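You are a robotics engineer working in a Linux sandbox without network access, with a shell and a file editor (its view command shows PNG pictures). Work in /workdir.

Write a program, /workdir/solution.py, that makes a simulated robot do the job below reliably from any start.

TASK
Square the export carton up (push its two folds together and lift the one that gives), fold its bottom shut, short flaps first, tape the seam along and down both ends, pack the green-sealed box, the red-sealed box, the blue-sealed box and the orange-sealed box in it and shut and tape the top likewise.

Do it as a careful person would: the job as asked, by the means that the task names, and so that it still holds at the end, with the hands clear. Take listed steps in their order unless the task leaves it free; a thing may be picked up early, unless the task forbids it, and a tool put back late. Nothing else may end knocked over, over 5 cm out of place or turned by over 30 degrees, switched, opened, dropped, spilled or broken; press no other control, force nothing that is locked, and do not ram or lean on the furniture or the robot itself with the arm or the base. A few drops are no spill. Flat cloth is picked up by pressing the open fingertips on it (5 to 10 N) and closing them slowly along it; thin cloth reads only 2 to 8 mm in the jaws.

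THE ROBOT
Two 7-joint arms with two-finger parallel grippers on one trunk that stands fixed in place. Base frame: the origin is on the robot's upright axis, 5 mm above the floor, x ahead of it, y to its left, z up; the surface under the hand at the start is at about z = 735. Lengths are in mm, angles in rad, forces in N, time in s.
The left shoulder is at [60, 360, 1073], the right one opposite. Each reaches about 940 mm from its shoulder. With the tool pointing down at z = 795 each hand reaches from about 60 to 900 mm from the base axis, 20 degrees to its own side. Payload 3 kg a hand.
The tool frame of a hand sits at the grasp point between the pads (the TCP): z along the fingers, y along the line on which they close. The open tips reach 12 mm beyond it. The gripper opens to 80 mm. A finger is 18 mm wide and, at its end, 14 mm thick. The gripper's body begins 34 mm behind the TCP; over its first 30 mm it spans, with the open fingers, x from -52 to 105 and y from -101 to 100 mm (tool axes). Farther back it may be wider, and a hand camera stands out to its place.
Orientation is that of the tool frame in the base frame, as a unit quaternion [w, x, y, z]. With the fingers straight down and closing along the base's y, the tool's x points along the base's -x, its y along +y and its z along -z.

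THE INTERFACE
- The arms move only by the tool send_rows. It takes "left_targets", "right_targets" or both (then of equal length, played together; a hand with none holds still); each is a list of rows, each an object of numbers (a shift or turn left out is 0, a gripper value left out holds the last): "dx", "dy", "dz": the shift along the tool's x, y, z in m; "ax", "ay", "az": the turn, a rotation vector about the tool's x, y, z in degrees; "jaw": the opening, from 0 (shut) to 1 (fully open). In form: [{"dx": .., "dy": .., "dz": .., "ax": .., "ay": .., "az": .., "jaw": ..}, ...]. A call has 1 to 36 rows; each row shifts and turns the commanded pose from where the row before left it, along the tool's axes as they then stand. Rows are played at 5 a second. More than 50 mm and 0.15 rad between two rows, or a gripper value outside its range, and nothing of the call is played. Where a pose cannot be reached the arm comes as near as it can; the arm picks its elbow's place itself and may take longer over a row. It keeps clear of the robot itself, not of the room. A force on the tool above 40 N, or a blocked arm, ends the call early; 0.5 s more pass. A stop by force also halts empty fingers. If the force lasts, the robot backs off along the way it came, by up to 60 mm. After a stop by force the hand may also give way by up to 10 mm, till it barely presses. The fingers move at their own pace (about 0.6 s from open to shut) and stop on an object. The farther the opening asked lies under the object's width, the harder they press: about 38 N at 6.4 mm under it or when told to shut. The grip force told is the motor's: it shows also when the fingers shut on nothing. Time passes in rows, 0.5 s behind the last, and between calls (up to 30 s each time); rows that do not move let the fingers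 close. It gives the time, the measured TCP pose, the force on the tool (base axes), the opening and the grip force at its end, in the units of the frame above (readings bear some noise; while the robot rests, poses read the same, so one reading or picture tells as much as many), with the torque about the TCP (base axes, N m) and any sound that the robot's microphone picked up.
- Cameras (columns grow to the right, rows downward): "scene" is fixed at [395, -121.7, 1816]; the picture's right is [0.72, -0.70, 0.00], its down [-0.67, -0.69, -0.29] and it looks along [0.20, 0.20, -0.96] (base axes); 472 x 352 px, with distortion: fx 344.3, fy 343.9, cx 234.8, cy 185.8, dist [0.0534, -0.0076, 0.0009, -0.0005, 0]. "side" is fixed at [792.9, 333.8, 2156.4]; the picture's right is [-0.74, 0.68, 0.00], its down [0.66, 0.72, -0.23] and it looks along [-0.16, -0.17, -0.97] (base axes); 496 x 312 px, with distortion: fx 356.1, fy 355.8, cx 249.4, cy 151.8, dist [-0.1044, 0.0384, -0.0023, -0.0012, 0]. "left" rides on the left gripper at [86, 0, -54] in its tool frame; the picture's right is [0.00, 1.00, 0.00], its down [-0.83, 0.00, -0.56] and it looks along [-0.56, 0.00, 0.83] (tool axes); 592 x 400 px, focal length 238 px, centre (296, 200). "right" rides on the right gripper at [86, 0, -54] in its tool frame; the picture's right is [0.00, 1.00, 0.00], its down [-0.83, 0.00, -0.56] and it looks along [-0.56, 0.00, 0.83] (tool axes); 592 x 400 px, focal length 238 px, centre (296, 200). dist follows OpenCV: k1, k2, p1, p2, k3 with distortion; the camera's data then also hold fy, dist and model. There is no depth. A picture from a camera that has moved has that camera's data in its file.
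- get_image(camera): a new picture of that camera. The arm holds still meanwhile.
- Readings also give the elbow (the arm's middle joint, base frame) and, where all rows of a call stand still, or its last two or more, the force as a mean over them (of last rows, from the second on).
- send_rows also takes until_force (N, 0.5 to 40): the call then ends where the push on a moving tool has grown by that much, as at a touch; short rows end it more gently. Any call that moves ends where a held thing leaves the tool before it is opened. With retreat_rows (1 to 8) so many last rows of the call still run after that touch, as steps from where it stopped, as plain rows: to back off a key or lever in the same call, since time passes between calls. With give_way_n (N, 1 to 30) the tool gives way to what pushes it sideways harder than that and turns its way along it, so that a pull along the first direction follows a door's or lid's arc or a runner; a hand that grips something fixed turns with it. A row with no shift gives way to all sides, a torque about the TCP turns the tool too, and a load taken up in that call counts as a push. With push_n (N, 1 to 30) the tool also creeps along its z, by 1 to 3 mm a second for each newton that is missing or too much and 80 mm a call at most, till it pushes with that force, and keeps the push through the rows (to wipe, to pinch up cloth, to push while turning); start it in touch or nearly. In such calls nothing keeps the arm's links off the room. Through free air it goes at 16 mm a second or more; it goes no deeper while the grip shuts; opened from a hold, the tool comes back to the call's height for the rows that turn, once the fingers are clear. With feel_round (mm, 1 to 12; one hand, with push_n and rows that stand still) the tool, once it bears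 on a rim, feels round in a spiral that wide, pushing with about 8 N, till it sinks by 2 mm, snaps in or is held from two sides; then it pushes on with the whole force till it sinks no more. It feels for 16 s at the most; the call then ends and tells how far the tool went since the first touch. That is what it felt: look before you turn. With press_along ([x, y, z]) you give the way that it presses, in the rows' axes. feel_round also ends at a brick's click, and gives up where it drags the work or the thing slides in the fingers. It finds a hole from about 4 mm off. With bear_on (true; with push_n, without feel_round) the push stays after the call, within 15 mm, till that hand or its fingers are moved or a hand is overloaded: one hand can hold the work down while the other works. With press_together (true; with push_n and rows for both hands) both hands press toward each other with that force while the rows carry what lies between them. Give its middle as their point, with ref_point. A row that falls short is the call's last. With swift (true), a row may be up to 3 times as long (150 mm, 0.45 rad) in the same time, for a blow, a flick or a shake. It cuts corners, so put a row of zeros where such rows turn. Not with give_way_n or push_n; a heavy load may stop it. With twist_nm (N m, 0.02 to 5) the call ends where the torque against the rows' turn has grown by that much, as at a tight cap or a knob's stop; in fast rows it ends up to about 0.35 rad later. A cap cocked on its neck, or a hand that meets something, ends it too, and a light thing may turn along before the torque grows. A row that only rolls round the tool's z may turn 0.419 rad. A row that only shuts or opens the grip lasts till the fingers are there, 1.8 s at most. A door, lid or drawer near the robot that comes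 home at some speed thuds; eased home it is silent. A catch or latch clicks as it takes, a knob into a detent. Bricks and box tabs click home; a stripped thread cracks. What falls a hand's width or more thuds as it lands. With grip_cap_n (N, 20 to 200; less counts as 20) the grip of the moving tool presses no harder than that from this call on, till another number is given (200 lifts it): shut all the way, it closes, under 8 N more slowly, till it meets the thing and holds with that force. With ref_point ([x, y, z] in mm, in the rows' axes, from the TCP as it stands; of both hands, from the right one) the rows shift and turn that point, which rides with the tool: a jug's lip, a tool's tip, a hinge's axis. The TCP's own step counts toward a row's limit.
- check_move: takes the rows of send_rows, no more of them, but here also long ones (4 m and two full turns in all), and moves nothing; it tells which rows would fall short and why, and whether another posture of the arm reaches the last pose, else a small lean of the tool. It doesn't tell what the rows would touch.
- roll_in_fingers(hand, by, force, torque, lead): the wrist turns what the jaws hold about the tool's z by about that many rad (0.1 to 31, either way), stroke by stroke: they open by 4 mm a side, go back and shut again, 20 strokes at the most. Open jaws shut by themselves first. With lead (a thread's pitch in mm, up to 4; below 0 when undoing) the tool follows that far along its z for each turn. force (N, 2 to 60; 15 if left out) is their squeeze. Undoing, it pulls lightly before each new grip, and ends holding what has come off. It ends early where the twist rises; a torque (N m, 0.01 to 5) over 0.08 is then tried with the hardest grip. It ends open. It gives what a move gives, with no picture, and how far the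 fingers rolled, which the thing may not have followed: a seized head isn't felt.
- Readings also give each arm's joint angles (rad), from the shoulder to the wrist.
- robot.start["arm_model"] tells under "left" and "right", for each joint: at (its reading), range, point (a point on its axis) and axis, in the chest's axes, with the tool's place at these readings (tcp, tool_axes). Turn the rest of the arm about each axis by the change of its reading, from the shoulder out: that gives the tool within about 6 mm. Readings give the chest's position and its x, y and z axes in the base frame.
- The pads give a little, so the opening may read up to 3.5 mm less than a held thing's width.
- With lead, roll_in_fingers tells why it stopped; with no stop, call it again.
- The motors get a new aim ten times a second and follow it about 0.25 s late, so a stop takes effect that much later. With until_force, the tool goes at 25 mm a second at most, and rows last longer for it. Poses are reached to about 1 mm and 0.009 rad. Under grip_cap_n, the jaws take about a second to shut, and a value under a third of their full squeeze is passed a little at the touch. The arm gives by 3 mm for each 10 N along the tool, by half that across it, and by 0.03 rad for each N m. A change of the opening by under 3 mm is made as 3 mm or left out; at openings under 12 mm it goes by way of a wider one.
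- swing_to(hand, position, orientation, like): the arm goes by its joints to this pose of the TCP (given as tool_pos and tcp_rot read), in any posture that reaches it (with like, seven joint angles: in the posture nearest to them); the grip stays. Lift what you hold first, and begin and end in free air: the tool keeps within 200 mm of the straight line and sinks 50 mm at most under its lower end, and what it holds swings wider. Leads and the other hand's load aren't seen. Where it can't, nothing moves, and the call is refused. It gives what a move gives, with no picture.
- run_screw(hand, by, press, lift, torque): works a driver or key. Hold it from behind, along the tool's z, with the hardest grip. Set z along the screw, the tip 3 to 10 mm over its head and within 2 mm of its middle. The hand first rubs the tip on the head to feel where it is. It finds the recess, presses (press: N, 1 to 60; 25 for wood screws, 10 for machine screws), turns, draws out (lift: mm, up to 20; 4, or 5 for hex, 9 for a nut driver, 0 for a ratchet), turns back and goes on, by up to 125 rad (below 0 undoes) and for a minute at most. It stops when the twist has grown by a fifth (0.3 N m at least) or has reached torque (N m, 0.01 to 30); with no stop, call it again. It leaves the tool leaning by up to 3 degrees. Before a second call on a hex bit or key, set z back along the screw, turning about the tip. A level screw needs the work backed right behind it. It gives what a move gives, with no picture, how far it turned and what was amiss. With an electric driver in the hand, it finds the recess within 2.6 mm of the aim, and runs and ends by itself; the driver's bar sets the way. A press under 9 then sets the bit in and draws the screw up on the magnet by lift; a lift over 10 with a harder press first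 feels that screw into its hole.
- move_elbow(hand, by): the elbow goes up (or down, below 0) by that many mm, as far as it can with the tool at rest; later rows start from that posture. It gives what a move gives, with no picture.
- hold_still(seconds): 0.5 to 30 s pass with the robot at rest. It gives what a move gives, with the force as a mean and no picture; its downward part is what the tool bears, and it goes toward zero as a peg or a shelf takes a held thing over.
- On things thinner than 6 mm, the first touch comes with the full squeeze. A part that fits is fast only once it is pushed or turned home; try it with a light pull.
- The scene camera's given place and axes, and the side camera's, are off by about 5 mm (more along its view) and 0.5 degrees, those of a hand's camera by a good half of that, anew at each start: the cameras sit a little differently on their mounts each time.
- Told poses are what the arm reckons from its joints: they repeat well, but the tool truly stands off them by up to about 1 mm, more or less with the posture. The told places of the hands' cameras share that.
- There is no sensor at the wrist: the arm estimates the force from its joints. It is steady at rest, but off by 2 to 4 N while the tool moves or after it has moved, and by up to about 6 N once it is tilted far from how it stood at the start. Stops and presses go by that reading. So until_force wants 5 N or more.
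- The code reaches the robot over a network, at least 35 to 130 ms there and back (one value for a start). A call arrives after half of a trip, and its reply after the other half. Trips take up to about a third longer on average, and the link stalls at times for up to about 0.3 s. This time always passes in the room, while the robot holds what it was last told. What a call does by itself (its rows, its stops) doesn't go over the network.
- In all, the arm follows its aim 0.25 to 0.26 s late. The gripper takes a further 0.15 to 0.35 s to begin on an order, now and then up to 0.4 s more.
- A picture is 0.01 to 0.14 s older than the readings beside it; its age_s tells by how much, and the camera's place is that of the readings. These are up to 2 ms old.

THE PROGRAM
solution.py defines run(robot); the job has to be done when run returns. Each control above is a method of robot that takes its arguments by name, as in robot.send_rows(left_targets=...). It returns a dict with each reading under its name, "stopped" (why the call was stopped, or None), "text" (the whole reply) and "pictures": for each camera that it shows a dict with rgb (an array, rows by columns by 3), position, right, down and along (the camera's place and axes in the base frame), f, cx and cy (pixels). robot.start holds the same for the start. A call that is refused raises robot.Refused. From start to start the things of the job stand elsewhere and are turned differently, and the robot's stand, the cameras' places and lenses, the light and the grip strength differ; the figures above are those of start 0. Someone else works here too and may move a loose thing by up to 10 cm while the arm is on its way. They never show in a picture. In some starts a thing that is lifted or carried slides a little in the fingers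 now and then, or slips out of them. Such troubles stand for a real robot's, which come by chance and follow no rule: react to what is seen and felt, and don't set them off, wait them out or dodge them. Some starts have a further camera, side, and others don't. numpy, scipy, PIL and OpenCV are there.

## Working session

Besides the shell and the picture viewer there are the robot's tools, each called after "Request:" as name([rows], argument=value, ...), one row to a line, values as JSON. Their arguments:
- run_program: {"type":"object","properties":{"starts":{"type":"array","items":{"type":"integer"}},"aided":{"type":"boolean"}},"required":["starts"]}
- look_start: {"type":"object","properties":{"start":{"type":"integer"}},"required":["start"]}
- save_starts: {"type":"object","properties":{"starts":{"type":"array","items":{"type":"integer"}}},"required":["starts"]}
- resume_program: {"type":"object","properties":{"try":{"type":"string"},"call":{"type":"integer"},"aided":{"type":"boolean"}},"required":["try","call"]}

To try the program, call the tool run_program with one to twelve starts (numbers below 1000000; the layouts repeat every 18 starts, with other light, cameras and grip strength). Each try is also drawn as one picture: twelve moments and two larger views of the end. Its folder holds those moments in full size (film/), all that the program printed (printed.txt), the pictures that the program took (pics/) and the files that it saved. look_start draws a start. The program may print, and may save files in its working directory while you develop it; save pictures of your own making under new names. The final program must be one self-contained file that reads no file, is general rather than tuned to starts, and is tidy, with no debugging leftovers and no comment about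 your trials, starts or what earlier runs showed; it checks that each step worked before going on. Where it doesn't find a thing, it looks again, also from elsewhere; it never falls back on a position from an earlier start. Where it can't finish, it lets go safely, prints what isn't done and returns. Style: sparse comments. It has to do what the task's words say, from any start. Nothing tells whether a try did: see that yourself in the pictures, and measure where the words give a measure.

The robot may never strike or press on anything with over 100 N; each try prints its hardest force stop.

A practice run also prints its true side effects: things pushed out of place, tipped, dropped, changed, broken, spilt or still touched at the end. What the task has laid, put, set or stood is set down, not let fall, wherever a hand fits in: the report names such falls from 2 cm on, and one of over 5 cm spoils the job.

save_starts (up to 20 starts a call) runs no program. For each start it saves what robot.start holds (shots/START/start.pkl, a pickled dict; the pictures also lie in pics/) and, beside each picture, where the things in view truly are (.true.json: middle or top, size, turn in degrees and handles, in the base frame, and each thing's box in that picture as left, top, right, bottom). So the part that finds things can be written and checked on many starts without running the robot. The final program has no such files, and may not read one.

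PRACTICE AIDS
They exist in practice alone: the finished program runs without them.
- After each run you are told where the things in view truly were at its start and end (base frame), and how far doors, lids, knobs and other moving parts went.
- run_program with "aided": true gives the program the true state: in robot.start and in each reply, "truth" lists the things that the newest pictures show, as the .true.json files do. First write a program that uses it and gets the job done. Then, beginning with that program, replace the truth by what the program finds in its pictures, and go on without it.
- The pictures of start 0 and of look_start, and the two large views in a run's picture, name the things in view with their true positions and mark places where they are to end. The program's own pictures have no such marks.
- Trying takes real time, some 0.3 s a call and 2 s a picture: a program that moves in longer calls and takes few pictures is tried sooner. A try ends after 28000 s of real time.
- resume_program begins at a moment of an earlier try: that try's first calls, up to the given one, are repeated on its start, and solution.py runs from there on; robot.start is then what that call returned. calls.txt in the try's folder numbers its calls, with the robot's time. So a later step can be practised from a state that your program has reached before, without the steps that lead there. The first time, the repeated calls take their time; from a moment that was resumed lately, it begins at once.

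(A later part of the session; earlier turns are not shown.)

```bash
cd /workdir && cat src/c_see.py src/d_find.py
```

```text
# ---------------------------------------------------------------- seeing

COLOUR_BLEED = 0.8


class Eye:
    """What has been learnt about one hand camera: its colour cast and how it sits on its mount."""

    def __init__(self):
        self.gain = None
        self.mount = np.zeros(6)


class Shot:
    """A hand camera's picture, white-balanced on the blue table."""

    def __init__(self, picture, eye, hand):
        self.eye = eye
        self.place = vec(*picture["position"])
        self.axes = np.c_[picture["right"], picture["down"], picture["along"]]
        self.focal, self.middle = picture["f"], vec(picture["cx"], picture["cy"]) - 0.5
        rgb = cv2.GaussianBlur(np.asarray(picture["rgb"], np.float32), (0, 0), 0.7) + 8
        if eye.gain is None:
            ratio = rgb[..., 0] / rgb[..., 2]
            table = np.median(rgb[ratio < np.percentile(ratio, 40)], axis=0)
            eye.gain = np.float32(vec(0.85, 1.0, 1.14) * table[1] / table)
        self.rgb = rgb * eye.gain
        red, green, blue = np.log(self.rgb).transpose(2, 0, 1)
        self.warm, self.green, self.light = red - blue, green - (red + blue) / 2, green
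        self.masks = {"brown": np.clip((self.warm + 0.3) / 0.7, 0, 1), "red": np.clip(self.green / -0.33, 0, 1)}
        self.open = np.zeros(rgb.shape[:2], np.float32)
        self.open[2:-14, 2:-2] = 1
        position, turn, jaw = hand
        finger = np.r_[grid((-12, 11), (-3, 17), (-8, 13)), grid((-14, 14), (2, 31), (-36,))] + Y * jaw / 2
        for side in (1, -1):
            corners = self.pixels(position + finger * vec(1, side, 1) @ turn.T)
            cv2.fillConvexPoly(self.open, cv2.convexHull(np.int32(corners)), 0)

    def pixels(self, points, mount=None):
        mount = self.eye.mount if mount is None else mount
        seen = (points - self.place) @ self.axes - mount[:3]
        seen = seen @ Rotation.from_rotvec(np.radians(mount[3:])).as_matrix()
        return seen[..., :2] / np.maximum(seen[..., 2:], 1) * self.focal + self.middle

    def at(self, image, points):
        return sample(image, self.pixels(points))


def sample(image, pixels):
    return ndimage.map_coordinates(image, [pixels[..., 1], pixels[..., 0]], order=1)


def block(low, high):
    corners = grid(*zip(low, high))
    return corners[[[0, 1, 3, 2], [4, 5, 7, 6], [0, 1, 5, 4], [2, 3, 7, 6], [0, 2, 6, 4], [1, 3, 7, 5]]]


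def carton_faces(corner, flaps):
    """Both faces of all panels; x along the long walls, y to the top. Flaps: bottom, then top; long first."""
    slant = WIDTH * vec(cos(corner), 0, sin(corner))
    folds = np.array([0 * X, LENGTH * X, LENGTH * X + slant, slant]) - (LENGTH * X + slant) / 2
    faces = []
    for i in range(4):
        a, b = folds[i], folds[(i + 1) % 4]
        along = unit(b - a)
        out = vec(along[2], 0, -along[0])
        a, b = a + out * BOARD / 2, b + out * BOARD / 2
        hinge = HEIGHT / 2 - BOARD * (i % 2)
        panels = [(a - Y * hinge, b - Y * hinge, 2 * hinge * Y, out)]
        for end, fold in ((-Y, flaps[i]), (Y, flaps[4 + i])):
            panels.append((a + end * hinge + along * BOARD, b + end * hinge - along * BOARD,
                           FLAP * (end * cos(fold) - out * sin(fold)), out * cos(fold) + end * sin(fold)))
        for p, q, span, normal in panels:
            faces += [np.array([p, q, q + span, p + span]) + normal * BOARD * half for half in (0.5, -0.5)]
    return np.array(faces)


def rim_points(faces):
    steps = np.linspace(0.08, 0.92, 7)[:, None]
    edges = np.roll(faces, -1, axis=1) - faces
    return faces[:, :, None] + edges[:, :, None] * steps


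def outline(shot, faces):
    """Which rim points of the faces lie on their silhouette, and the outward normals there."""
    points = rim_points(faces)
    rays = faces - shot.place - shot.axes @ shot.eye.mount[:3]
    planes = np.cross(rays, np.roll(rays, -1, axis=1))
    planes *= -np.sign(np.einsum("fek,fk->fe", planes, rays.mean(axis=1)))[..., None]
    planes /= np.linalg.norm(planes, axis=-1, keepdims=True) + 1e-9
    sight = points - (faces - rays)[0, 0]
    keep = sight @ shot.axes[:, 2] > 20
    for aside in (0.001, 0.016):
        beside = sight / np.linalg.norm(sight, axis=-1, keepdims=True) + planes[:, :, None] * aside
        keep[keep] = ~(np.einsum("nk,fek->nfe", beside[keep], planes) < 0).all(axis=-1).any(axis=-1)
    normals = (planes @ shot.axes)[..., :2]
    normals /= np.linalg.norm(normals, axis=-1, keepdims=True) + 1e-9
    return keep, np.broadcast_to(normals[:, :, None], points.shape[:3] + (2,))[keep]


def search(shots, colour, model, guess, reach, turns, step=12):
    """The shift and turn of the guess (x, y, heading, ...) whose silhouette best frames the colour."""
    steps = np.arange(-(reach // step), reach // step + 1) * step
    shifts = grid(steps, steps, (0,))
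    masks = [cv2.GaussianBlur(np.float32(shot.masks[colour] > 0.7) * shot.open, (0, 0), 3) for shot in shots]
    found = []
    for turn in turns:
        state = vec(*guess)
        state[2] += turn
        faces, score = model(state), 0
        for shot, mask in zip(shots, masks):
            keep, normals = outline(shot, faces)
            pixels = shot.pixels(rim_points(faces)[keep][::2] + shifts[:, None])
            inside, outside = (sample(mask, pixels + normals[::2] * by) for by in (-4, 6))
            score = score + (inside - outside).mean(axis=1)
        state[:2] += shifts[score.argmax(), :2]
        found.append((score.max(), state))
    return max(found, key=lambda entry: entry[0])[1]


def find_edges(shot, colour, faces, reach):
    keep, normals = outline(shot, faces)
    pixels = shot.pixels(rim_points(faces)[keep])
    offsets = np.arange(-reach - 3, reach + 3.1, 0.25)
    profile = sample(shot.masks[colour], pixels[:, None] + normals[:, None] * offsets[:, None])
    drop = (profile[:, 8:-16] - profile[:, 16:-8]) * (profile[:, :-24] > 0.7) * (profile[:, 24:] < 0.62)
    edges = pixels + normals * (offsets[12 + drop.argmax(axis=1), None] - COLOUR_BLEED)
    visible = sample(shot.open, pixels) > 0.99
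    good = visible & (drop.max(axis=1) > 0.15) & (sample(shot.open, edges + 2 * normals) > 0.99)
    keep[keep] = good
    return keep, normals[good], edges[good], visible.sum()


def fit(shots, colour, model, guess, spread, eyes=()):
    """Lay the model's silhouette on the colour's edges. Gives its state and the share of it that matches.

    The mounts of the given eyes are fitted along with it and returned behind the state.
    """
    count = len(guess)
    prior = np.r_[guess, np.zeros(6 * len(eyes))]
    spread = np.r_[spread, [2, 2, 3, 0.25, 0.25, 0.25] * len(eyes)]
    state, free = prior.copy(), np.flatnonzero(spread)

    def misses(values, edges):
        points = rim_points(model(values[:count]))
        mounts = dict(zip(eyes, values[count:].reshape(-1, 6)))
        return np.concatenate([((shot.pixels(points[keep], mounts.get(shot.eye)) - found) * normals).sum(axis=1)
                               for shot, (keep, normals, found, _) in zip(shots, edges)])

    for reach in (14, 10, 7, 5, 5, 5):
        edges = [find_edges(shot, colour, model(state[:count]), reach) for shot in shots]
        miss = misses(state, edges)
        if len(miss) < 12:
            return state, 0.0
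        slopes = np.array([misses(state + np.eye(len(state))[i] * 0.02, edges) - miss for i in free]).T / 0.02
        change = np.zeros(len(free))
        for scale in np.geomspace(reach / 2, reach / 7, 4):
            weighted = slopes.T * 0.5 / (1 + ((miss + slopes @ change) / scale) ** 2)
            change = -np.linalg.solve(weighted @ slopes + np.diag(spread[free] ** -2.0),
                                      weighted @ miss + (state - prior)[free] / spread[free] ** 2)
        state[free] += change
    return state, (abs(misses(state, edges)) < 1.5).sum() / sum(entry[3] for entry in edges)


def gun_faces():
    """The red parts of the tape gun: the hub of the roll and the handle."""
    ring = np.array([GUN_HUB + 35.7 * vec(cos(a), sin(a), 0) for a in range(0, 360, 30)])
    hub = [ring[[i, i + 1, 10 - i, 11 - i]] for i in range(5)]
    return np.concatenate([hub] + [block((x, -26.5, 14), (x + 31, -8.7, 44)) for x in np.arange(-149.5, -30, 31)])


def slot_depth(shots, state):
    """How dark the slots are that a flat carton in this state would show."""
    lines = grid(np.arange(-12, 13) + (WIDTH - LENGTH) / 2, np.r_[-140:-84:5, 85:141:5], (11,))
    lines = (lines @ rot(Z, state[2]).T + state[[0, 1, 3]]).reshape(25, 2, -1, 3)
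    across = np.array([shot.at(shot.light, lines).mean(axis=2) for shot in shots])
    brown = np.array([shot.at(shot.masks["brown"] * shot.open, lines).mean(axis=(0, 2)) for shot in shots])
    return ((np.minimum(across[:, :-10], across[:, 10:]) - across[:, 5:-5]).max(axis=1) * (brown > 0.8)).sum()


def seal_mask(shot, seal):
    tint = {"green": shot.green / 0.4, "red": shot.green / -0.3, "blue": (shot.warm + 0.3) / -0.3,
            "orange": (shot.warm - 2 * abs(shot.green)) / 0.7}[seal]
    return np.clip(tint, 0, 1) * shot.open


def find_box(shots, seal, near, reach, headings=range(0, 180, 10)):
    """Middle of the box's top, its heading and how well it matches (0 to 1)."""
    spots = grid(np.arange(-77.5, 78, 5), np.arange(-17.5, 18, 5), (0,))
    top, middle = abs(spots[:, 1]) < 12, abs(spots[:, 0]) < 25
    spots[:, 1] *= 1.25
    tints = [seal_mask(shot, seal) for shot in shots]
    whites = [np.clip(1.3 - (abs(shot.warm) + abs(shot.green)) * 4, 0, 1) * shot.open for shot in shots]

    def best(places, turns):
        found = []
        for turn in turns:
            points, score = places[:, None] + spots @ rot(Z, turn).T, 0
            for shot, tint, white in zip(shots, tints, whites):
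                pixels = shot.pixels(points)
                ends, sides = pixels[:, top & ~middle], pixels[:, ~top & ~middle]
                contrast = sample(shot.light, ends).mean(axis=1) - sample(shot.light, sides).mean(axis=1)
                score = score + (sample(tint, pixels[:, top & middle]).mean(axis=1) * sample(white, ends).mean(axis=1)
                                 * np.tanh(np.maximum(contrast + 0.1, 0) * 2))
            found.append((places[score.argmax()], turn, score.max() / len(shots)))
        return max(found, key=lambda entry: entry[2])

    steps = np.arange(-reach, reach + 1, 6)
    places = near + grid(steps, steps, (0,))
    tinted = sum(shot.at(cv2.blur(tint, (5, 5)), places) for shot, tint in zip(shots, tints))
    place, turn, _ = best(places[np.argsort(-tinted)[:300]], headings)
    steps = np.arange(-5, 6, 2)
    return best(place + grid(steps, steps, (0,)), turn + steps)


def fit_box(shot, top, turn):
    ends = np.array([block((23 * side, -12.5, 0), (82.5 * side, 12.5, 0))[4] for side in (1, -1)])

    def model(state):
        return Site(*state, top[2]).world(ends)

    guess, palest = vec(*top[:2], turn), shot.rgb.min(axis=2)
    shot.masks["white"] = np.clip(2 * palest / shot.at(palest, model(guess).mean(axis=1)).mean() - 1, 0, 1)
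    state = fit([shot], "white", model, guess, (4, 4, 3))[0]
    return vec(*state[:2], top[2]), state[2]


def carton_model(lie, table):
    """State: x, y, heading, corner angle, height error and the eight flaps' folds."""
    def model(state):
        corner = state[3]
        axes, height = {"flat": (np.eye(3), BOARD + WIDTH / 2 * sin(corner)),
                        "lying": (rot(Y, corner - 180), BOARD + LENGTH / 2 * sin(corner)),
                        "over": (rot(X, -90), RIM_OVER - HEIGHT / 2),
                        "upright": (rot(X, 90), RIM_UPRIGHT - HEIGHT / 2)}[lie]
        return Site(*state[:3], table + height + state[4]).world(carton_faces(corner, state[5:]) @ axes.T)

    return model


def slid_gun(points, droop, slide):
    """Where points of the gun are once it has drooped about the grip and slid along its handle."""
    return GUN_GRIP + (points - GUN_GRIP + slide * X) @ rot(Y, droop).T


def find_gun_slide(shot, place):
    """Droop, slide and match (0 to 1) of the held gun's hub; place maps the unslid gun to the room."""
    rings = GUN_HUB + np.array([[radius * vec(cos(a), sin(a), 0) for a in range(140, 280, 8)]
                                for radius in (31, 34, 35.5, 38.5, 40, 43)])
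    slides = grid(np.arange(-6, 50, 0.7), np.arange(-20, 21))
    red = shot.at(np.float32(shot.green < -0.08), place(np.array([slid_gun(rings, *slide) for slide in slides])))
    score = (red[:, :3] - red[:, 3:]).mean(axis=(1, 2))
    return *slides[score > score.max() - 0.02].mean(axis=0), score.max()
```

```bash
cd /workdir && cat src/z_dev.py build.py sm.sh lg.sh last.sh dev/ed.py dev/t7.py dev/unwrap.py; cat dev/c2.py
```

```text
# ---- DEV ONLY
import builtins, pickle, base64, zlib, sys, traceback
np.set_printoptions(precision=1,suppress=True,linewidth=250)
def print(*a):
    with open('log.txt','a') as f: builtins.print(*a,file=f)
I=lambda v:'['+' '.join(str(int(round(x))) for x in v)+']'
class Spy:
    def __init__(s,r): s.r=r; s.start=r.start; s.Refused=r.Refused; s.n=CALL0; s.truth={}; s.pics=0
    def __getattr__(s,name):
        def f(**k):
            s.n+=1
            try: r=getattr(s.r,name)(**k)
            except s.Refused as e: print(f'  {s.n} {name} REFUSED',[x.name for x in traceback.extract_stack() if hasattr(Job,x.name)][-2:],str(e)[:200]); raise
            if name=='get_image': s.pics+=1; s.truth.update({t['name'].replace('export carton ',''):t for t in r.get('truth',[])})
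            else:
                s.truth={}
                fr=[x for x in traceback.extract_stack() if hasattr(Job,x.name) and x.name not in('move','close_in')]
                hs=[h for h in SIDES if h+'_targets' in k or k.get('hand')==h] or SIDES
                ex=[l.split('; the commanded')[0].replace('the force on the tool changed by as much as was asked','touch')[:200] for l in r['text'].split('\n') if l and not l.startswith(('hardest','time_s','left_','right_','chest','stops so','left joints allow','right joints allow'))]
                o=''
                with open('q.txt','a') as fq: builtins.print(s.n,name,fr[-1].name if fr else '',r['time_s'],*[I(np.degrees(r[h+'_joint angles']))+I(r[h+'_elbow'])+I(r[h+'_tool_pos']) for h in SIDES],file=fq)
                if getattr(JOB,'room',None):
                    P=JOB.hands.models['left'].forward(np.array(r['left_joint angles']))[2]; gap=JOB.room.within(JOB.room.wall,P[[2,3,4]])
                    if gap.min()<105: o+=f' WALL{I(gap)}'
                if name!='send_rows': o+=' '+name[:5]
                for h in hs:
                    q=np.degrees(r[h+'_joint angles']); lim=np.degrees(np.array(s.start['arm_model'][h]['range']).T) if 'arm_model' in s.start else LIM
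                    odd=abs(sin(q[2])*sin(q[1]))>.4 or min((q-lim[0]).min(),(lim[1]-q).min())<3
                    o+=f" {h[0]} F{I(r[h+'_force'])} w{r[h+'_gripper_width']:.1f}"+(f" Q{I(q)}" if odd else '')
                    if h=='left' and fr and 'tape' in fr[-1].name and JOB.carton is not None: o+=f" T{r[h+'_torque']@JOB.site.axes[:,1]:.2f}"
                if fr and any('tape' in x.name for x in fr) and r.get('truth') and 'left' in JOB.hands.loaded:
                    try:
                        t={t['name'].replace('export carton ',''):t for t in r['truth']}; S=JOB.site; c,R,_=true_carton(t); u=R[:,0]*np.sign(R[:,0]@S.axes[:,0])
                        o+=f" c{I(S.local(c)-(JOB.rim-75.5)*Z)} yaw{heading(u@S.axes):.0f} "+' '.join(f"{v['now']:.0f}" for n,v in sorted(t.items()) if 'flap' in n and abs(v['now']-90)>1 and ('bottom' in n)==(JOB.lie=='over'))
                        g=t.get('red tape gun')
                        if g: P=np.array(r['left_tool_pos']); G=Rotation.from_quat(np.roll(r['left_tcp_rot'],-1)).as_matrix()@on_gun()[1].T; o+=f" in{I((vec(*g['centre'])-P)@G+GUN_GRIP-29*Z)}"
                        if g and g['tilt']>80:
                            a=S.local(vec(*g['centre'])); d=S.local(vec(*g['handles'][0]))-a; st=np.degrees(np.arctan2(d[2],d[0]))+10.3
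                            o+=f" gun{I(a+frame(Y,-slope(st))@(GUN_ROLLER*FLAT)-(JOB.rim+BOARD)*Z)} st{st:.0f}"
                    except Exception as e: o+=' ?'
                th=[t for t in r.get('truth',[]) if t['name'].endswith('left wall')]
                if fr and fr[-1].name=='open_carton' and r.get('truth'):
                    try:
                        c,R,a=true_carton({t['name'].replace('export carton ',''):t for t in r['truth']}); S=JOB.site; d=R@(LENGTH*X+WIDTH*slope(a))/2
                        o+=f" near{I(S.local(c-d))} far{I(S.local(c+d))} L{I(S.local(vec(*r['left_tool_pos']))[::2])} R{I(S.local(vec(*r['right_tool_pos']))[::2])}"
                    except Exception: pass
                print(f"  {s.n} {fr[-1].name if fr else ''}"+o,f"th{th[0]['now']:.0f}" if th and fr and fr[-1].name in('square_up','open_carton','follow') else '',*ex)
            return r
        return f
LIM=np.array([[-164,-99,-164,6,-164,-33,-209],[164,99,164,174,164,179,119]])
def true_carton(t):
    th=None
    for n in('left wall','right wall','back wall'):
        if n in t: th=t[n]['now'] if n!='back wall' else 180-t[n]['now']
    d=vec(WIDTH*cos(th),0,WIDTH*sin(th)); C=vec(LENGTH,0,0); M={'left wall':d,'back wall':C+d,'right wall':C}; n=vec(sin(th),0,-cos(th))*1.75
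    for e,s in(('top',1),('bottom',-1)):
        M.update({f'front {e} flap':C/2+s*75.5*Y-1.75*Z,f'back {e} flap':C/2+d+s*75.5*Y+1.75*Z,f'left {e} flap':d/2+s*72*Y-n,f'right {e} flap':C+d/2+s*72*Y+n})
    a=np.array([M[n] for n in M if n in t]); q=np.array([t[n]['pivot'] for n in M if n in t]); R=Rotation.align_vectors(q-q.mean(0),a-a.mean(0))[0].as_matrix()
    return q.mean(0)-R@a.mean(0)+R@(C+d)/2,R,th
def spy_on():
    global fit
    _fit=fit; _init=Shot.__init__
    def init(s,p,e,h): _init(s,p,e,h); s.hand=h
    Shot.__init__=init
    def fit(*a,**k):
        r=_fit(*a,**k); fit.last=(a,r); return r
    def wrap_(name,tell):
        old=getattr(Job,name)
        def new(self,*a,**k):
            try: return old(self,*a,**k)
            finally:
                try: print('*',name,f'p{self.hands.robot.pics} m{fit.last[1][1]:.2f}',*tell(self,self.hands.robot.truth,*a))
                except Exception as e: print('*',name,'?',repr(e))
        setattr(Job,name,new)
    def carton(self,t,*a):
        (shots,_,model,*_),(s,m)=fit.last; yield s[:5]; yield I(s[5:13])
        pickle.dump(([(x.place,x.eye.gain,x.eye.mount,x.hand) for x in shots],fit.last[0][3],fit.last[0][4],s,self.lie,self.table,t),open(f'see{self.hands.robot.pics}.pkl','wb'))
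        if m<.4:
            ims=[]
            for x in shots[:2]:
                im=np.uint8(np.clip(x.rgb-8,0,255)).copy()
                for p in x.pixels(rim_points(model(s[:13]))[outline(x,model(s[:13]))[0]]): cv2.circle(im,tuple(np.int32(np.clip(p+.5,-1e4,1e4)).tolist()),1,(255,0,0),-1)
                ims.append(im)
            cv2.imwrite(f'fit{self.hands.robot.pics}.png',np.hstack(ims)[...,::-1])
        if t:
            c,R,th=true_carton(t); yaw=heading(R[:,1])-90 if self.lie=='lying' else heading(R[:,0])
            yield 'err'; yield np.r_[(vec(*s[:2],0)-c*FLAT)@rot(Z,s[2])[:,:2],wrap(s[2]-yaw,180)]; yield f'th{th:.0f} z{c[2]-self.table:.1f}'
            yield ' '.join(f"{''.join(w[0] for w in n.split()[:2])}{v['now']:.0f}" for n,v in sorted(t.items()) if 'flap' in n and abs(v['now'])>2.5 and abs(v['now']-90)>1)
    def gun(self,t,*a):
        yield self.gun; g=t.get('red tape gun')
        if g: yield 'err'; yield (self.gun-vec(*g['centre'][:2],g['yaw']))@rot(Z,g['yaw']); yield f"z{g['centre'][2]-self.table:.1f}"
    def box(self,t,shots,seal,*a):
        p,a=self.boxes[seal]; yield seal; yield I(np.r_[p,a]); g=t.get(seal+'-sealed box')
        if g: yield 'err'; yield (p-g['centre']-63*Z)@rot(Z,a)
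    wrap_('see_carton',carton); wrap_('calibrate',carton); wrap_('see_gun',gun); wrap_('see_box',box)
def run(robot):
    global JOB
    spy_on(); robot=Spy(robot)
    if STATE:
        JOB=job=Job.__new__(Job); first,d=pickle.loads(zlib.decompress(base64.b64decode(STATE))); job.__dict__=unpack(d); job.hands.robot=robot; job.hands.reply=robot.start if 'left_force' in robot.start else job.hands.reply
    else: JOB=job=Job(robot); first=0
    job.__dict__.setdefault('gun_home',job.gun)
    if 'custom' in globals():
        job.hands.aim={h:job.hands.pose(h) for h in SIDES}
        try: return custom(job)
        except Exception: print(traceback.format_exc()); return
    for i,(name,step) in enumerate(job.steps()):
        if i<first: continue
        pickle.dump((robot.n,i,pack(job.__dict__)),open(f'state{i}.pkl','wb'))
        if i>LAST: break
        print('==',i,name,'call',robot.n,'t',job.hands.reply['time_s'],job.work if i==4 else '')
        try:
            if RETRY:
                if not job.attempt(name,step): print('FAILED',name); return
            else: step()
        except Exception as e:
            print('FAILED',name,repr(e) if isinstance(e,Trouble) else traceback.format_exc())
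            for c in('left','right','scene'): robot.get_image(camera=c)
            return
    print('DONE t',job.hands.reply['time_s'])
def pack(o):
    if isinstance(o,dict): return {k:pack(v) if k not in('robot','pictures','survey') else [] for k,v in o.items()}
    if isinstance(o,(list,tuple)): return type(o)(pack(v) for v in o)
    if type(o).__name__ in('Hands','Eye','Site','Room','ArmModel'): return {'__cls':type(o).__name__,**pack(o.__dict__)}
    return o
def unpack(o):
    if isinstance(o,dict):
        d={k:unpack(v) for k,v in o.items() if k!='__cls'}
        if '__cls' not in o: return d
        c=globals()[o['__cls']]; x=c.__new__(c); x.__dict__=d; return x
    if isinstance(o,(list,tuple)): return type(o)(unpack(v) for v in o)
    return o
# build.py [final] | [last=N] [from=RUNDIR:STEP] [retry]
import sys,glob,pickle,base64,zlib
a=dict((x.split('=')+[1])[:2] for x in sys.argv[1:])
s=''.join(open(f).read() for f in sorted(glob.glob('/workdir/src/[a-y]_*.py')))
if 'final' not in a:
    st,n='',0
    if 'from' in a:
        d,i=a['from'].split(':'); n,i,o=pickle.load(open(f'/workdir/runs/{d}/state{i}.pkl','rb')); st=base64.b64encode(zlib.compress(pickle.dumps((i,o)))).decode(); print('resume',d,'call',n)
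    s+=f"\nSTATE={st!r}\nCALL0={n}\nLAST={a.get('last',99)}\nRETRY={'retry' in a}\n"+open('/workdir/src/z_dev.py').read()
if 'custom' in a: s+='\n'+open(a['custom']).read()
open('/workdir/solution.py','w').write(s.rstrip()+'\n'); compile(s,'solution.py','exec')
# summary of logs: sm.sh [NNN]
bash /workdir/lg.sh ${1:--} 'Trying|whole|REFUSED|leant|FAILED|DONE|Error|thud|limit|blocked|out of reach|== 4' 230
python3 /workdir/wall.py $1
# lg.sh [NNN|-] [grep pattern]
cd /workdir; n=$(basename $(bash last.sh) | cut -d_ -f1); [ -n "$1" ] && [ "$1" != - ] && n=$1
for d in $(ls -d runs/${n}* | sort -V); do echo "#### $d"; grep -E "${2:-.}" $d/log.txt | cut -c1-${3:-220}; done
D=$(ls -d /workdir/runs/* | sort -V | tail -1); echo $D
def sub(p,*pairs):
    p='/workdir/src/'+[f for f in __import__('os').listdir('/workdir/src') if f.startswith(p)][0]; s=open(p).read()
    for a,b in pairs:
        if isinstance(a,tuple): a=s[s.index(a[0]):s.index(a[1],s.index(a[0]))]
        assert s.count(a)==1,(s.count(a),a)
        s=s.replace(a,b)
    open(p,'w').write(s)
__name__='x'
exec(open('/workdir/dev/unwrap.py').read())
for r,ns in(('073_start3',(48,89)),('073_start6',(52,93)),('073_start7',(54,95))):
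    for n in ns:
        shots,S,rim=views(r,n)
        for shot,end in zip(shots,(-1,1)):
            line=np.r_[grid(end*np.linspace(9,94,6),(0,),(rim+3.5,)),grid((end*108.25,),(0,),rim-vec(14,31,48))]
            def at(im,ys): return shot.at(cv2.blur(im,(3,3)),S.world(line[:,None]+grid((0,),ys,(0,)))).mean(axis=1)
            mid,side=range(-16,17,4),np.r_[-52:-31:4,32:53:4]
            print(r,n,end,*[np.int32(100*(at(im,mid)-at(im,side))) for im in(shot.warm,shot.green,shot.light)])
exec(open('/workdir/dev/pick.py').read())
exec(open('/workdir/dev/lib.py').read())
def views(r,n):
    sh,guess,spread,s,lie,table,t=pickle.load(open(f'/workdir/runs/{r}/see{n}.pkl','rb')); p=pics(r)[n-len(sh):n]; out=[]
    for f,(place,gain,mount,hand) in zip(p,sh):
        e=Eye(); e.gain,e.mount=gain,mount; out.append(load(f,e)[0])
    return out,Site(*s[:3],table),(RIM_OVER if lie=='over' else RIM_UPRIGHT)
if __name__=='__main__':
  ims=[]
  for r,ns in(('073_start3',(48,89)),('073_start6',(52,93)),('073_start7',(54,95))):
    for n in ns:
        shots,S,rim=views(r,n)
        for shot,side in zip(shots,(-1,1)):
            P=S.world(grid((side*108.25,),np.arange(-75,75,.8),rim+3.5-np.arange(-8,150,.8))).reshape(188,-1,3).transpose(1,0,2)
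            rgb=np.stack([shot.at(shot.rgb[...,k],P) for k in range(3)],-1); rgb=np.clip(rgb/np.median(rgb[...,1])*110,0,255)
            w=shot.at(shot.warm,P); w=np.clip((w-np.median(w))*300+100,0,255)
            ims+= [np.uint8(rgb),np.uint8(np.dstack([w]*3))]
  sheet(ims,8)
def custom(job):
    h=job.hands
    for jaw,cap in((25,20),(24,20),(23,20),(22,20),(21,20),(19,20),(0,20),(0,20),(0,23)):
        h.heard=''; h.move(left=[h.aim['left']+(jaw,)],grip_cap_n=cap); a=(h.jaw('left'),h.reply['left_grip_force']); h.wait(2)
        print('#',jaw,cap,a,h.jaw('left'),h.reply['left_grip_force'],h.heard,'heard' in h.reply['text'])
        h.release('left',34)
    job.shots('left'); h.robot.get_image(camera='scene')
```

```bash
cd /workdir && ls -t dev | head -12; ls runs | tail -14; cat dev/c1.py; cat src/f_room.py
```

```text
t8.py
W.pkl
t6.py
c2.py
t7.py
unwrap.py
corner.py
pick.py
ed.py
c1.py
g4.py
lib.py
073_start3
073_start4
073_start6
073_start7
074_start3
075_start3
076_start3
077_start3
078_start3
079_start3
080_start3
081_start3
082_start4
083_start6
def custom(job):
    job.make_room()
    old=job.move
    def mv(**k):
        r=old(**k)
        if job.hands.robot.n>=70: job.shots('right')
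        return r
    job.move=mv
    job.open_carton()
# ---------------------------------------------------------------- choosing places to work

HAND_BALLS = np.r_[grid((0,), (-45, 45), (-5,), (15,)), grid((0,), (-75, -38, 0, 38, 75), (-60, -78), (27,)),
                   [[-38, 0, -55, 20], [88, 0, -60, 21], [0, 0, -135, 48], [0, 0, -215, 70]]]
GUN_PARTS = ((-154, -30, 0), (-20, -5, 46)), ((-25, -46, 0), (92, 65, 58)), ((80, -63, 0), (154, 10, 58))
STAND_PART = (-97, -120, 0), (97, 120, BOX_TOP)


def hand_balls(poses):
    return np.concatenate([np.c_[pose[0] + HAND_BALLS[:, :3] @ pose[1].T, HAND_BALLS[:, 3]] for pose in poses])


def slab_balls(half_length, half_width, height):
    return grid(np.linspace(-half_length, half_length, 13), np.linspace(-half_width, half_width, 11), (height,), (0,))


FLAT_BALLS = slab_balls(HALF_FLAT, HEIGHT / 2 + FLAP, 8)


class Room:
    """The table's front edge, the wall at its left and what stands on it."""

    def __init__(self, shots, table, carton, gun, stand):
        self.table = table
        self.blocks = [(gun, *part) for part in GUN_PARTS] + [(stand, *STAND_PART)]
        self.corner = vec(150, -600)
        cells = grid(np.arange(150, 1150, 10), np.arange(-600, 1000, 10), (table,)).reshape(100, 160, 3)
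        known = [carton] + [site.world(block(vec(*low) - 15, vec(*high) + 15)) for site, low, high in self.blocks]
        bare, other = np.zeros((2, 100, 160), bool)
        for shot in shots:
            view = shot.open.copy()
            for faces in known:
                cv2.fillConvexPoly(view, cv2.convexHull(np.int32(shot.pixels(faces.reshape(-1, 3)))), 0)
            seen, warm = shot.at(view, cells) > 0.99, shot.at(cv2.blur(shot.warm, (5, 5)), cells)
            bare |= seen & (warm < -0.19)
            other |= seen & (warm > -0.1)
        bare = ndimage.binary_opening(bare, iterations=2)
        pieces = ndimage.label(bare | ~other)[0]
        top = cells[bare & (pieces == np.bincount(pieces[bare]).argmax())]
        sides = min((rot(Z, turn)[:, :2] * vec(-1, 1) for turn in range(-15, 16)),
                    key=lambda normals: ((top - vec(650, 100, 0)) @ normals).max(axis=0).sum())
        self.front, self.wall = ((normal, (top @ normal).max()) for normal in sides.T)
        other &= ~bare & (self.within(self.front, cells) > 40) & (self.within(self.wall, cells) > 40)
        self.others = ndimage.distance_transform_edt(~ndimage.binary_opening(other, iterations=2)) * 10

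    @staticmethod
    def within(border, points):
        return border[1] - points @ border[0]

    def clearance(self, balls, places):
        """The least gap round balls (x, y, z, radius) that are set down at each place (x, y, heading)."""
        turns = Rotation.from_rotvec(np.radians(places[:, 2:]) * Z).as_matrix()
        points = balls[:, :3] @ turns.transpose(0, 2, 1) + (places * FLAT + self.table * Z)[:, None]
        cell = np.clip(np.int32(np.round((points[..., :2] - self.corner) / 10)), 0, np.array(self.others.shape) - 1)
        gaps = [self.within(self.wall, points) + 10, self.others[cell[..., 0], cell[..., 1]] + 0.25 * balls[:, 2]]
        for site, low, high in self.blocks:
            outside = np.maximum(low - site.local(points), site.local(points) - high)
            gaps.append(np.linalg.norm(np.maximum(outside, 0), axis=-1)
                        + np.minimum(outside[..., :2].max(axis=-1), 0) * (outside[..., 2] <= 0))
        return (np.min(gaps, axis=0) - balls[:, 3]).min(axis=1)


def best_place(room, models, places, balls, poses, worth):
    """The place that leaves most room round the hands and at the joints' limits."""
    balls = np.r_[balls, hand_balls(poses["left"] + poses["right"])]
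    worth = worth - 30 * np.exp(-room.clearance(balls, places) / 8)
    best, best_worth = places[0], -np.inf
    for i in np.argsort(-worth)[:120]:
        if worth[i] <= best_worth:
            break
        site = Site(*places[i], room.table)
        spare = min(models[hand].posture(site.pose(pose))[1] for hand in SIDES for pose in poses[hand])
        if worth[i] - 30 * np.exp(-spare / 5) > best_worth:
            best, best_worth = places[i], worth[i] - 30 * np.exp(-spare / 5)
    return best


def opening_place(room, models, here):
    places = np.r_[[here], grid(np.arange(440, 660, 20), np.arange(0, 300, 20), (here[2], -138, -125, -110))]
    places = places[(room.within(room.front, places * FLAT) > 140) & (abs(places[:, 2] + 114) < 31)]
    poses = {"left": [pusher(-HALF_FLAT * X, 5), pusher(-100 * X, 40), pusher(-150 * X + 100 * Z, 20)],
             "right": [lifter(vec(HALF_FLAT + 10, 0, 8), 12, 60), lifter(vec(HALF_FLAT, 0, 14), 25, 56),
                       lifter(vec(HALF_FLAT, 0, 280), 34, 28)]}
    change = abs(places - here)
    effort = np.linalg.norm(change, axis=1) / 150 + 3 * change.any(axis=1) + 2 * (change[:, 2] > 0)
    return best_place(room, models, places, FLAT_BALLS, poses, -effort)


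def slide_via(room, here, goal):
    """Where to slide the flat carton, unturned, so that both legs of its way to the goal are clear."""
    vias = np.r_[[here, (*goal[:2], here[2])], here + grid(range(-180, 61, 30), range(-120, 121, 30), (0,))]
    ways = np.concatenate([np.linspace(here, vias, 8), np.linspace(vias, goal, 8)])
    gaps = room.clearance(FLAT_BALLS, ways.reshape(-1, 3)).reshape(16, -1)
    cost = np.exp(-gaps / 8).sum(axis=0) + np.linalg.norm(np.diff(ways, axis=0), axis=2).sum(axis=0) / 300
    if goal[2] != here[2]:
        cost += np.exp((75 - gaps[8]) / 25) / 3
    cost[2:] += 0.3
    return vias[cost.argmin()]


def dragging_hands(room, here, goal):
    """One fingertip on the carton's middle to shift it, or two on its flaps to turn it as well."""
    if goal[2] == here[2]:
        return {"left": (TIP * Z, leaning(rot(Z, 150 - here[2]) @ X, 0), 0)}
    way = np.linspace(here, goal, 5)
    choices = []
    for spots in itertools.permutations(grid((-125, -70, 70, 125), (-110, 110), (TIP,)), 2):
        across = spots[0] - spots[1]
        apart = min((rot(Z, place[2]) @ across)[1] for place in way)
        poses = {hand: (spot, leaning(side * unit(across), 4), 0) for (hand, side), spot in zip(SIDES.items(), spots)}
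        gap = room.clearance(hand_balls(poses.values()), way).min()
        choices.append((min(apart, 230) + 6 * min(gap, 20) - Site(*here).world(spots[1])[0] / 10, poses))
    return max(choices, key=lambda choice: choice[0])[1]


def squaring_place(room, models, work):
    places = grid(np.arange(410, 560, 15), np.arange(0, 260, 15), (work[2] - 155,))
    places = places[room.within(room.front, places * FLAT) > 50]
    poses = {"left": [tipping(vec(-75, 149 - back, 0), 0) for back in (0, 50)],
             "right": [lifter(vec(15, 0, 350), 0, 30), lifter(vec(15, 0, 145), 0, 30)]}
    balls = np.r_[slab_balls(170, 155, 60), slab_balls(160, 155, 10)]
    return best_place(room, models, places, balls, poses, -np.linalg.norm((places - work + 60 * X)[:, :2], axis=1) / 100)


def work_place(room, models):
    places = grid(np.arange(450, 561, 15), np.arange(40, 261, 20), np.arange(-32, -11, 4))
    places = places[room.within(room.front, places * FLAT) > 135]
    poses = both(lambda side: [squeezing(side, 128 * Z, 0, 20), squeezing(side, 101 * Z, 180, 20),
                               raised(on_short_flap(RIM_OVER, side, 0, 15), 45),
                               on_short_flap(RIM_UPRIGHT, side, 0, 15), in_long_flap(RIM_UPRIGHT, side, -90)])
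    poses["left"] += [rolling(vec(x, 0, rim - 58), steep) for rim in (RIM_OVER, RIM_UPRIGHT)
                      for x, steep in ((-128, 95), (122, 40))]
    poses["left"] += [Site(turn=-155).pose(tipping(-106 * Y, 36)), rolling(vec(160, 120, RIM_UPRIGHT - 20), 58)]
    poses["right"].append(holding_down(vec(0, -62, RIM_OVER), -90, 45))
    return best_place(room, models, places, slab_balls(110, 80, 10), poses, 0)
```

```bash
cd /workdir && for n in 080 081; do bash lg.sh $n '.' 170 | head -70; done
```

```text
#### runs/080_start3
  156 lay_tape l F[5 -1 -3] w22.1 T-0.85  heard: rip
  157 lay_tape l F[7 0 -2] w22.1 T-0.64 
  158 lay_tape l F[5 1 -2] w22.1 T-0.76 
  159 lay_tape l F[6 -1 -2] w22.3 T-0.93  heard: rip
  160 lay_tape l F[4 0 -2] w22.3 T-0.71 
  161 lay_tape l F[4 0 -2] w22.3 T-0.60 
  162 lay_tape l F[3 -1 -1] w22.3 T-0.39 
  163 lay_tape l F[5 -1 -2] w22.3 T-0.77 
  164 lay_tape l F[5 0 -2] w22.3 T-0.60 
  165 lay_tape l F[3 -1 -4] w22.3 T-0.25 
#### runs/081_start3
  156  r F[2 -1 22] w79.8 
  157  l F[2 -1 5] w22.1  heard: rip, rip, rip
  158  l F[2 1 1] w21.8  heard: rip, rip, rip, rip
  159  l F[0 0 2] w21.8 
  160  l F[2 0 -3] w22.1 
  161  l F[2 1 -4] w22.1 
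# [78. 15. 42.] F [ 1.8  0.9 -3.8] T -0.20 r -0.41 22.1 
  162  l F[2 1 -4] w22.1 
# [78.  14.5 42. ] F [ 1.8  1.  -3.9] T -0.21 r -0.41 22.1 
  163  l F[3 0 -3] w22.1 
# [78. 14. 42.] F [ 2.6  0.3 -2.8] T -0.29 r -0.41 22.1 
  164  l F[2 0 -3] w22.1 
# [78.  13.5 42. ] F [ 2.5  0.1 -2.6] T -0.27 r -0.41 22.1 
  165  l F[2 1 -3] w22.1 
# [78. 13. 42.] F [ 1.8  1.3 -2.7] T -0.31 r -0.41 22.1 
  166  l F[3 1 -3] w22.1 
# [78.  12.5 42. ] F [ 2.6  1.2 -3.1] T -0.30 r -0.41 22.1 
  167  l F[2 1 -3] w22.1 
# [78. 12. 42.] F [ 2.4  1.2 -2.8] T -0.33 r -0.41 22.1 
  168  l F[3 0 -3] w22.1 
# [78.  11.5 42. ] F [ 2.6  0.8 -2.8] T -0.24 r -0.41 22.1 
  169  l F[4 1 0] w21.8 
# [78. 11. 42.] F [3.5 1.4 0.5] T 0.05 r 0.03 21.8 
  170  l F[5 0 2] w21.8  heard: rip
# [78.  10.5 42. ] F [4.5 0.9 1.8] T 0.23 r 0.54 21.8  rip
  171  l F[3 2 -2] w22.1  heard: rip
  172  l F[3 0 -4] w22.1 
# [121 -12  42] F [ 3.   0.6 -3.6] T -0.25 r -0.33 22.1 
  173  l F[3 1 -3] w22.1 
# [120 -12  42] F [ 2.9  1.2 -3.4] T -0.35 r -0.26 22.1 
  174  l F[3 1 -3] w22.1 
# [119 -12  42] F [ 2.7  1.  -2.8] T -0.34 r -0.26 22.1 
  175  l F[4 1 -4] w22.1 
# [118 -12  42] F [ 3.7  1.1 -3.5] T -0.31 r -0.33 22.1 
  176  l F[6 -1 -3] w22.1 
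# [117 -12  42] F [ 5.6 -0.5 -3.2] T -0.54 r -0.41 22.1 
  177  l F[6 -1 -4] w22.1 
# [116 -12  42] F [ 6.  -0.5 -4.2] T -0.77 r -0.75 22.1 
  178  l F[6 -2 -4] w22.1 
# [115 -12  42] F [ 5.9 -0.8 -3.7] T -0.79 r -0.84 22.1 
  179  l F[7 -2 -4] w22.3 
# [114 -12  42] F [ 6.8 -0.7 -4.2] T -0.76 r -0.87 22.3 
  180  l F[7 -2 -3] w22.3 
# [113 -12  42] F [ 6.9 -1.4 -3.2] T -0.78 r -0.92 22.3 
  181  l F[7 -1 -3] w22.5  heard: rip
# [112 -12  42] F [ 7.3  0.  -3.3] T -0.77 r -0.95 22.5  rip
  182  l F[2 -1 -2] w22.5 
  183  l F[3 0 -4] w22.5 
# [121 -30  34] F [ 2.9  0.5 -3.7] T -0.37 r -0.22 22.5 
  184  l F[4 0 -3] w22.5 
# [120 -30  34] F [ 3.6  0.9 -2.8] T -0.37 r -0.05 22.5 
  185  l F[3 0 -4] w22.5 
# [119 -30  34] F [ 2.7  0.5 -3.7] T -0.37 r -0.15 22.5 
  186  l F[4 0 -4] w22.5 
# [118 -30  34] F [ 4.4  0.2 -3.8] T -0.33 r -0.22 22.5 
  187  l F[4 0 -4] w22.5 
# [117 -30  34] F [ 4.2  0.2 -3.7] T -0.40 r -0.05 22.5 
  188  l F[3 0 -3] w22.5 
# [116 -30  34] F [ 3.1  0.  -2.9] T -0.40 r -0.23 22.5 
  189  l F[3 0 -3] w22.5 
# [115 -30  34] F [ 3.1  0.2 -2.8] T -0.44 r -0.14 22.5 
  190  l F[5 -1 -2] w22.5 
# [114 -30  34] F [ 5.  -0.7 -1.9] T -0.65 r -0.49 22.5 
  191  l F[6 -1 -3] w22.5 
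# [113 -30  34] F [ 6.3 -0.  -2.6] T -0.75 r -0.83 22.5 
  192  l F[7 -1 -2] w22.5  heard: rip
# [112 -30  34] F [ 7.  -0.2 -2.5] T -0.86 r -1.00 22.5  rip
  193  l F[4 -1 -3] w22.3 
  194  l F[4 0 -2] w22.3 
```

```bash
cd /workdir && bash lg.sh 082 '.' 170 | head -60; bash lg.sh 073 'lay_tape|roll' 170 | sed -n '1,48p'
```

```text
#### runs/082_start4
  156 stations l F[-1 1 1] w79.9 
  157 stations r F[-1 0 0] w79.8 
  158 stations l F[0 1 1] w79.9 r F[-1 0 0] w79.8 
* see_carton p2 m0.59 [446.   32.1 -27.4  89.2   0. ] [50 80 48 80 3 3 3 4]
  161 over_gun swing l F[0 0 2] w79.9 
  162 over_gun l F[0 0 2] w79.9 
* see_gun p3 m0.68 [659.5 406.1  14.8]
  164 hover_over_gun swing l F[0 0 3] w79.9 
* see_gun p4 m0.51 [659.4 407.6  15. ]
  166 take_gun l F[-1 0 1] w49.9 
  167 take_gun l F[0 0 2] w49.9 
  168 take_gun l F[1 0 2] w22.0 
  170 take_gun l F[0 1 -2] w22.0 
  172  swing l F[0 0 -2] w22.0 
  173  swing l F[-1 1 -4] w22.0 
  174  r F[-2 0 0] w79.8 
# slide [10.6  0.9] 23.2 array([446. ,  32.1, -27.4])
  176  r F[0 0 0] w79.8 
  177  r F[0 2 17] w78.9 
  178  l F[-3 0 -4] w22.0 
# call 178
  179  l F[-2 1 -4] w22.0 
# [-124  -58   95] 3 F [-2.5 -0.4 -3.8] T -0.08 22.0 
  180  l F[-2 1 -4] w22.0 
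# [-122.5  -58.    95. ] 3 F [-2.5 -0.5 -3.9] T -0.06 22.0 
  181  l F[-3 0 -4] w22.0 
# [-121.  -58.   95.] 3 F [-2.8 -0.9 -3.8] T -0.08 22.0 
  182  l F[-3 1 -4] w22.0 
# [-119.5  -58.    95. ] 3 F [-2.7 -0.6 -3.9] T -0.08 22.0 
  183  l F[-4 2 -4] w22.0 
# [-118.  -58.   95.] 3 F [-4.2 -0.5 -4. ] T 0.26 22.0 
  184  l F[-4 2 -4] w22.0 
# [-118.  -58.   95.] 3 F [-4.6 -0.3 -4.1] T 0.35 22.0 
  185  l F[-5 2 -4] w22.0 
# [-115.  -58.   95.] 45 F [-5.6 -0.2 -4. ] T 0.57 22.0 
  186  l F[-5 2 -4] w22.2  heard: rip
# [-112.  -58.   95.] 45 F [-5.9 -0.2 -3.5] T 0.77 22.2  rip
  187  l F[-1 1 -3] w22.1 
# [-118.  -58.   95.] 3 F [-1.5  0.  -2.8] T 0.12 22.1 
  188  l F[-2 1 -4] w22.0 
# [-118.  -30.   95.] 3 F [-2.6  0.  -4.1] T 0.18 22.0 
  189  l F[-4 2 -4] w22.0 
# [-115.  -30.   95.] 45 F [-4.7  0.2 -3.9] T 0.49 22.0 
  190  l F[-5 3 -4] w22.1  heard: rip
# [-112.  -30.   95.] 45 F [-5.9  0.1 -3.5] T 0.70 22.1  rip
  191  l F[-2 0 -4] w22.1 
# [-118.  -30.   95.] 3 F [-1.8 -0.7 -3.5] T 0.24 22.1 
  192  l F[-2 1 -4] w22.0 
# [-118.  -10.   95.] 3 F [-1.9 -0.3 -3.9] T 0.20 22.0 
  193  l F[-4 1 -3] w22.0 
# [-115.  -10.   95.] 45 F [-3.7 -0.8 -3.3] T 0.55 22.0 
  194  l F[-5 2 -3] w22.1  heard: rip
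# [-112.  -10.   95.] 45 F [-5.  -0.7 -3.2] T 0.79 22.1  rip
  195  l F[-1 0 -4] w22.0 
# [-118.  -10.   95.] 3 F [-1.2 -0.6 -4.3] T 0.22 22.0 
#### runs/073_start3
  173 lay_tape swing l F[4 1 -4] w22.1 T0.04 c[0 -2 1] yaw-0 49 49 88 88 in[-2 0 0] gun[-135 125 63] st90 
  174 lay_tape r F[-1 0 -1] w79.8 c[0 -2 1] yaw-0 49 49 88 88 in[-1 -1 -1] gun[-135 125 64] st90 
  177 lay_tape r F[-1 -2 0] w79.8 c[-1 -2 1] yaw0 49 49 88 88 in[-1 0 -1] gun[-136 125 64] st90 
  178 lay_tape r F[-1 -1 13] w79.4 c[-1 -4 1] yaw0  in[-1 0 0] gun[-136 125 64] st90 
  179 lay_tape l F[3 0 -2] w22.1 T0.23 c[-1 -4 1] yaw0  in[-1 0 -1] gun[-132 0 -67] st96 
  180 lay_tape l F[-2 1 -2] w22.1 T0.64 c[-1 -4 1] yaw0  in[-1 1 -1] gun[-123 0 -70] st97  heard: rip
  181 lay_tape l F[-1 0 -3] w22.3 T0.80 c[-1 -4 1] yaw0  in[-1 1 -1] gun[-121 -1 -68] st96 
  182 lay_tape l F[-2 1 -4] w22.5 T0.85 c[-1 -4 1] yaw0  in[-2 1 -1] gun[-122 0 -41] st95 
  183 lay_tape l F[-1 1 -4] w22.7 T0.86 c[0 -4 1] yaw0  in[-1 2 -1] gun[-121 0 -11] st95  heard: rip, rip
  184 lay_tape l F[2 0 -4] w22.1 T-0.12 c[-1 -4 1] yaw0  in[-1 0 -1] gun[-101 0 13] st97  heard: rip
  185 lay_tape l F[2 0 -3] w22.1 T-0.13 c[-1 -4 1] yaw0  in[0 1 -1] gun[-101 0 12] st95 
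  186 lay_tape l F[2 0 -1] w22.1 T-0.14 c[-1 -4 1] yaw0  in[-1 0 -1] gun[-98 0 11] st95 
  187 lay_tape l F[1 -1 6] w22.1 T-0.22 c[-1 -4 1] yaw0  in[0 0 -1] gun[-95 0 10] st94 
  188 lay_tape l F[0 0 6] w22.1 T-0.40 c[-1 -4 1] yaw0  in[-1 0 -1] gun[-81 -1 11] st92  heard: rip
  189 lay_tape l F[1 0 6] w22.1 T-0.21 c[-1 -4 1] yaw0  in[-1 0 -1] gun[-65 0 11] st88  heard: rip
  190 lay_tape r F[3 -1 0] w79.8 c[-1 -4 1] yaw0  in[-1 0 -1] gun[-65 0 11] st88 
  191 lay_tape r F[2 0 13] w79.8 c[-1 -4 1] yaw0  in[-1 0 -1] gun[-65 0 11] st88 
  192 lay_tape l F[1 0 7] w22.1 T-0.07 c[-1 -4 1] yaw0  in[0 0 -1] gun[-55 0 10] st86 
  193 lay_tape l F[2 0 7] w22.1 T0.03 c[-1 -3 1] yaw0  in[0 0 -1] gun[-33 -1 11] st80  heard: rip, rip
  194 lay_tape l F[1 0 7] w22.1 T0.42 c[-1 -4 1] yaw0  in[0 0 -1] gun[-15 0 11] st72  heard: rip
  195 lay_tape l F[2 2 3] w22.1 T0.15 c[-1 -4 1] yaw0  in[0 1 -1] gun[7 0 11] st66  heard: rip
  196 lay_tape l F[1 2 7] w22.1 T0.53 c[-1 -3 1] yaw0  in[0 0 -1] gun[31 0 10] st60  heard: rip
  197 lay_tape l F[2 1 5] w21.8 T0.55 c[-1 -3 1] yaw0  in[0 0 0] gun[51 0 10] st53  heard: rip, rip
  198 lay_tape l F[3 0 5] w21.8 T0.59 c[-1 -3 1] yaw0  in[-1 0 -1] gun[75 -1 11] st47  heard: rip
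  199 lay_tape l F[1 1 3] w22.1 T0.70 c[-1 -3 1] yaw0  in[0 0 -1] gun[96 -1 11] st41  heard: rip
  200 lay_tape l F[1 2 5] w22.1 T0.89 c[-1 -3 1] yaw0  in[-1 1 -1] gun[101 -1 12] st40 
  201 lay_tape l F[3 0 5] w22.1 T0.70 c[-1 -3 1] yaw0  in[0 1 -1] gun[104 0 11] st40 
  202 lay_tape l F[3 0 0] w22.1 T-0.05 c[-1 -3 1] yaw0  in[0 0 -1] gun[114 -1 3] st43 
  203 lay_tape l F[4 -1 3] w22.1 T-0.04 c[-1 -3 1] yaw0  in[0 0 -1] gun[114 -1 4] st42 
  204 lay_tape l F[5 1 -2] w22.1 T-0.43 c[-1 -3 1] yaw0  in[0 0 -1] gun[118 0 -1] st43 
  205 lay_tape l F[4 1 -2] w22.1 T-0.57 c[-1 -3 1] yaw0  in[0 0 -1] gun[119 0 -3] st43 
  206 lay_tape l F[4 1 -3] w22.1 T-0.54 c[-1 -3 1] yaw0  in[0 0 -1] gun[120 -1 -9] st41 
  207 lay_tape l F[6 0 -2] w22.1 T-0.57 c[-1 -3 1] yaw0  in[0 0 -1] gun[120 -1 -13] st41 
  208 lay_tape l F[6 0 -3] w22.1 T-0.87 c[-1 -3 1] yaw0  in[-1 -1 -1] gun[121 -2 -30] st42 
  209 lay_tape l F[4 0 -3] w22.1 T-0.34 c[-1 -3 1] yaw0  in[-1 0 -1] gun[121 -2 -48] st42 
  210 lay_tape l F[6 0 -2] w22.1 T-0.84 c[-1 -3 1] yaw0  in[0 0 -1] gun[119 -1 -72] st42 
  211 lay_tape l F[2 0 -5] w22.1 T-0.28 c[-1 -3 1] yaw0  in[-1 0 -1] gun[157 -2 -66] st49 
  212 lay_tape l F[3 0 -3] w22.1 T-0.08 r F[0 0 -2] w79.8 c[-1 -3 1] yaw0  in[0 0 -1] gun[0 125 63] st90  heard: snap
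  396 lay_tape swing l F[4 0 -4] w22.1 T-0.23 c[-1 -2 1] yaw-1 47 50 88 88 in[-1 0 -1] gun[-136 123 65] st90 
  397 lay_tape r F[0 0 -1] w80.0 c[-1 -2 1] yaw-1 47 50 88 88 in[0 0 0] gun[-136 123 65] st90 
  400 lay_tape r F[-2 -1 -2] w80.0 c[-1 -2 1] yaw-1 47 50 88 88 in[-1 0 0] gun[-136 123 65] st90 
  401 lay_tape r F[-2 -2 14] w79.4 c[-1 -2 1] yaw-1  in[0 0 -1] gun[-136 123 65] st90 
  402 lay_tape l F[4 0 -3] w22.1 T0.01 c[-1 -2 1] yaw-1  in[-1 0 0] gun[-131 0 -67] st96 
  403 lay_tape l F[-2 0 -3] w22.1 T0.72 c[-1 -2 1] yaw-1  in[-1 0 -1] gun[-122 -1 -69] st97  heard: rip
  404 lay_tape l F[-2 0 -4] w22.1 T0.73 c[-1 -2 1] yaw-1  in[0 0 -1] gun[-122 -1 -68] st97 
  405 lay_tape l F[-2 2 -3] w22.3 T0.75 c[-1 -2 1] yaw-1  in[0 1 -1] gun[-122 -1 -41] st96 
  406 lay_tape l F[-2 0 -5] w22.3 T0.84 c[-1 -2 1] yaw-1  in[-1 1 -1] gun[-122 -1 -8] st96  heard: rip, rip
```

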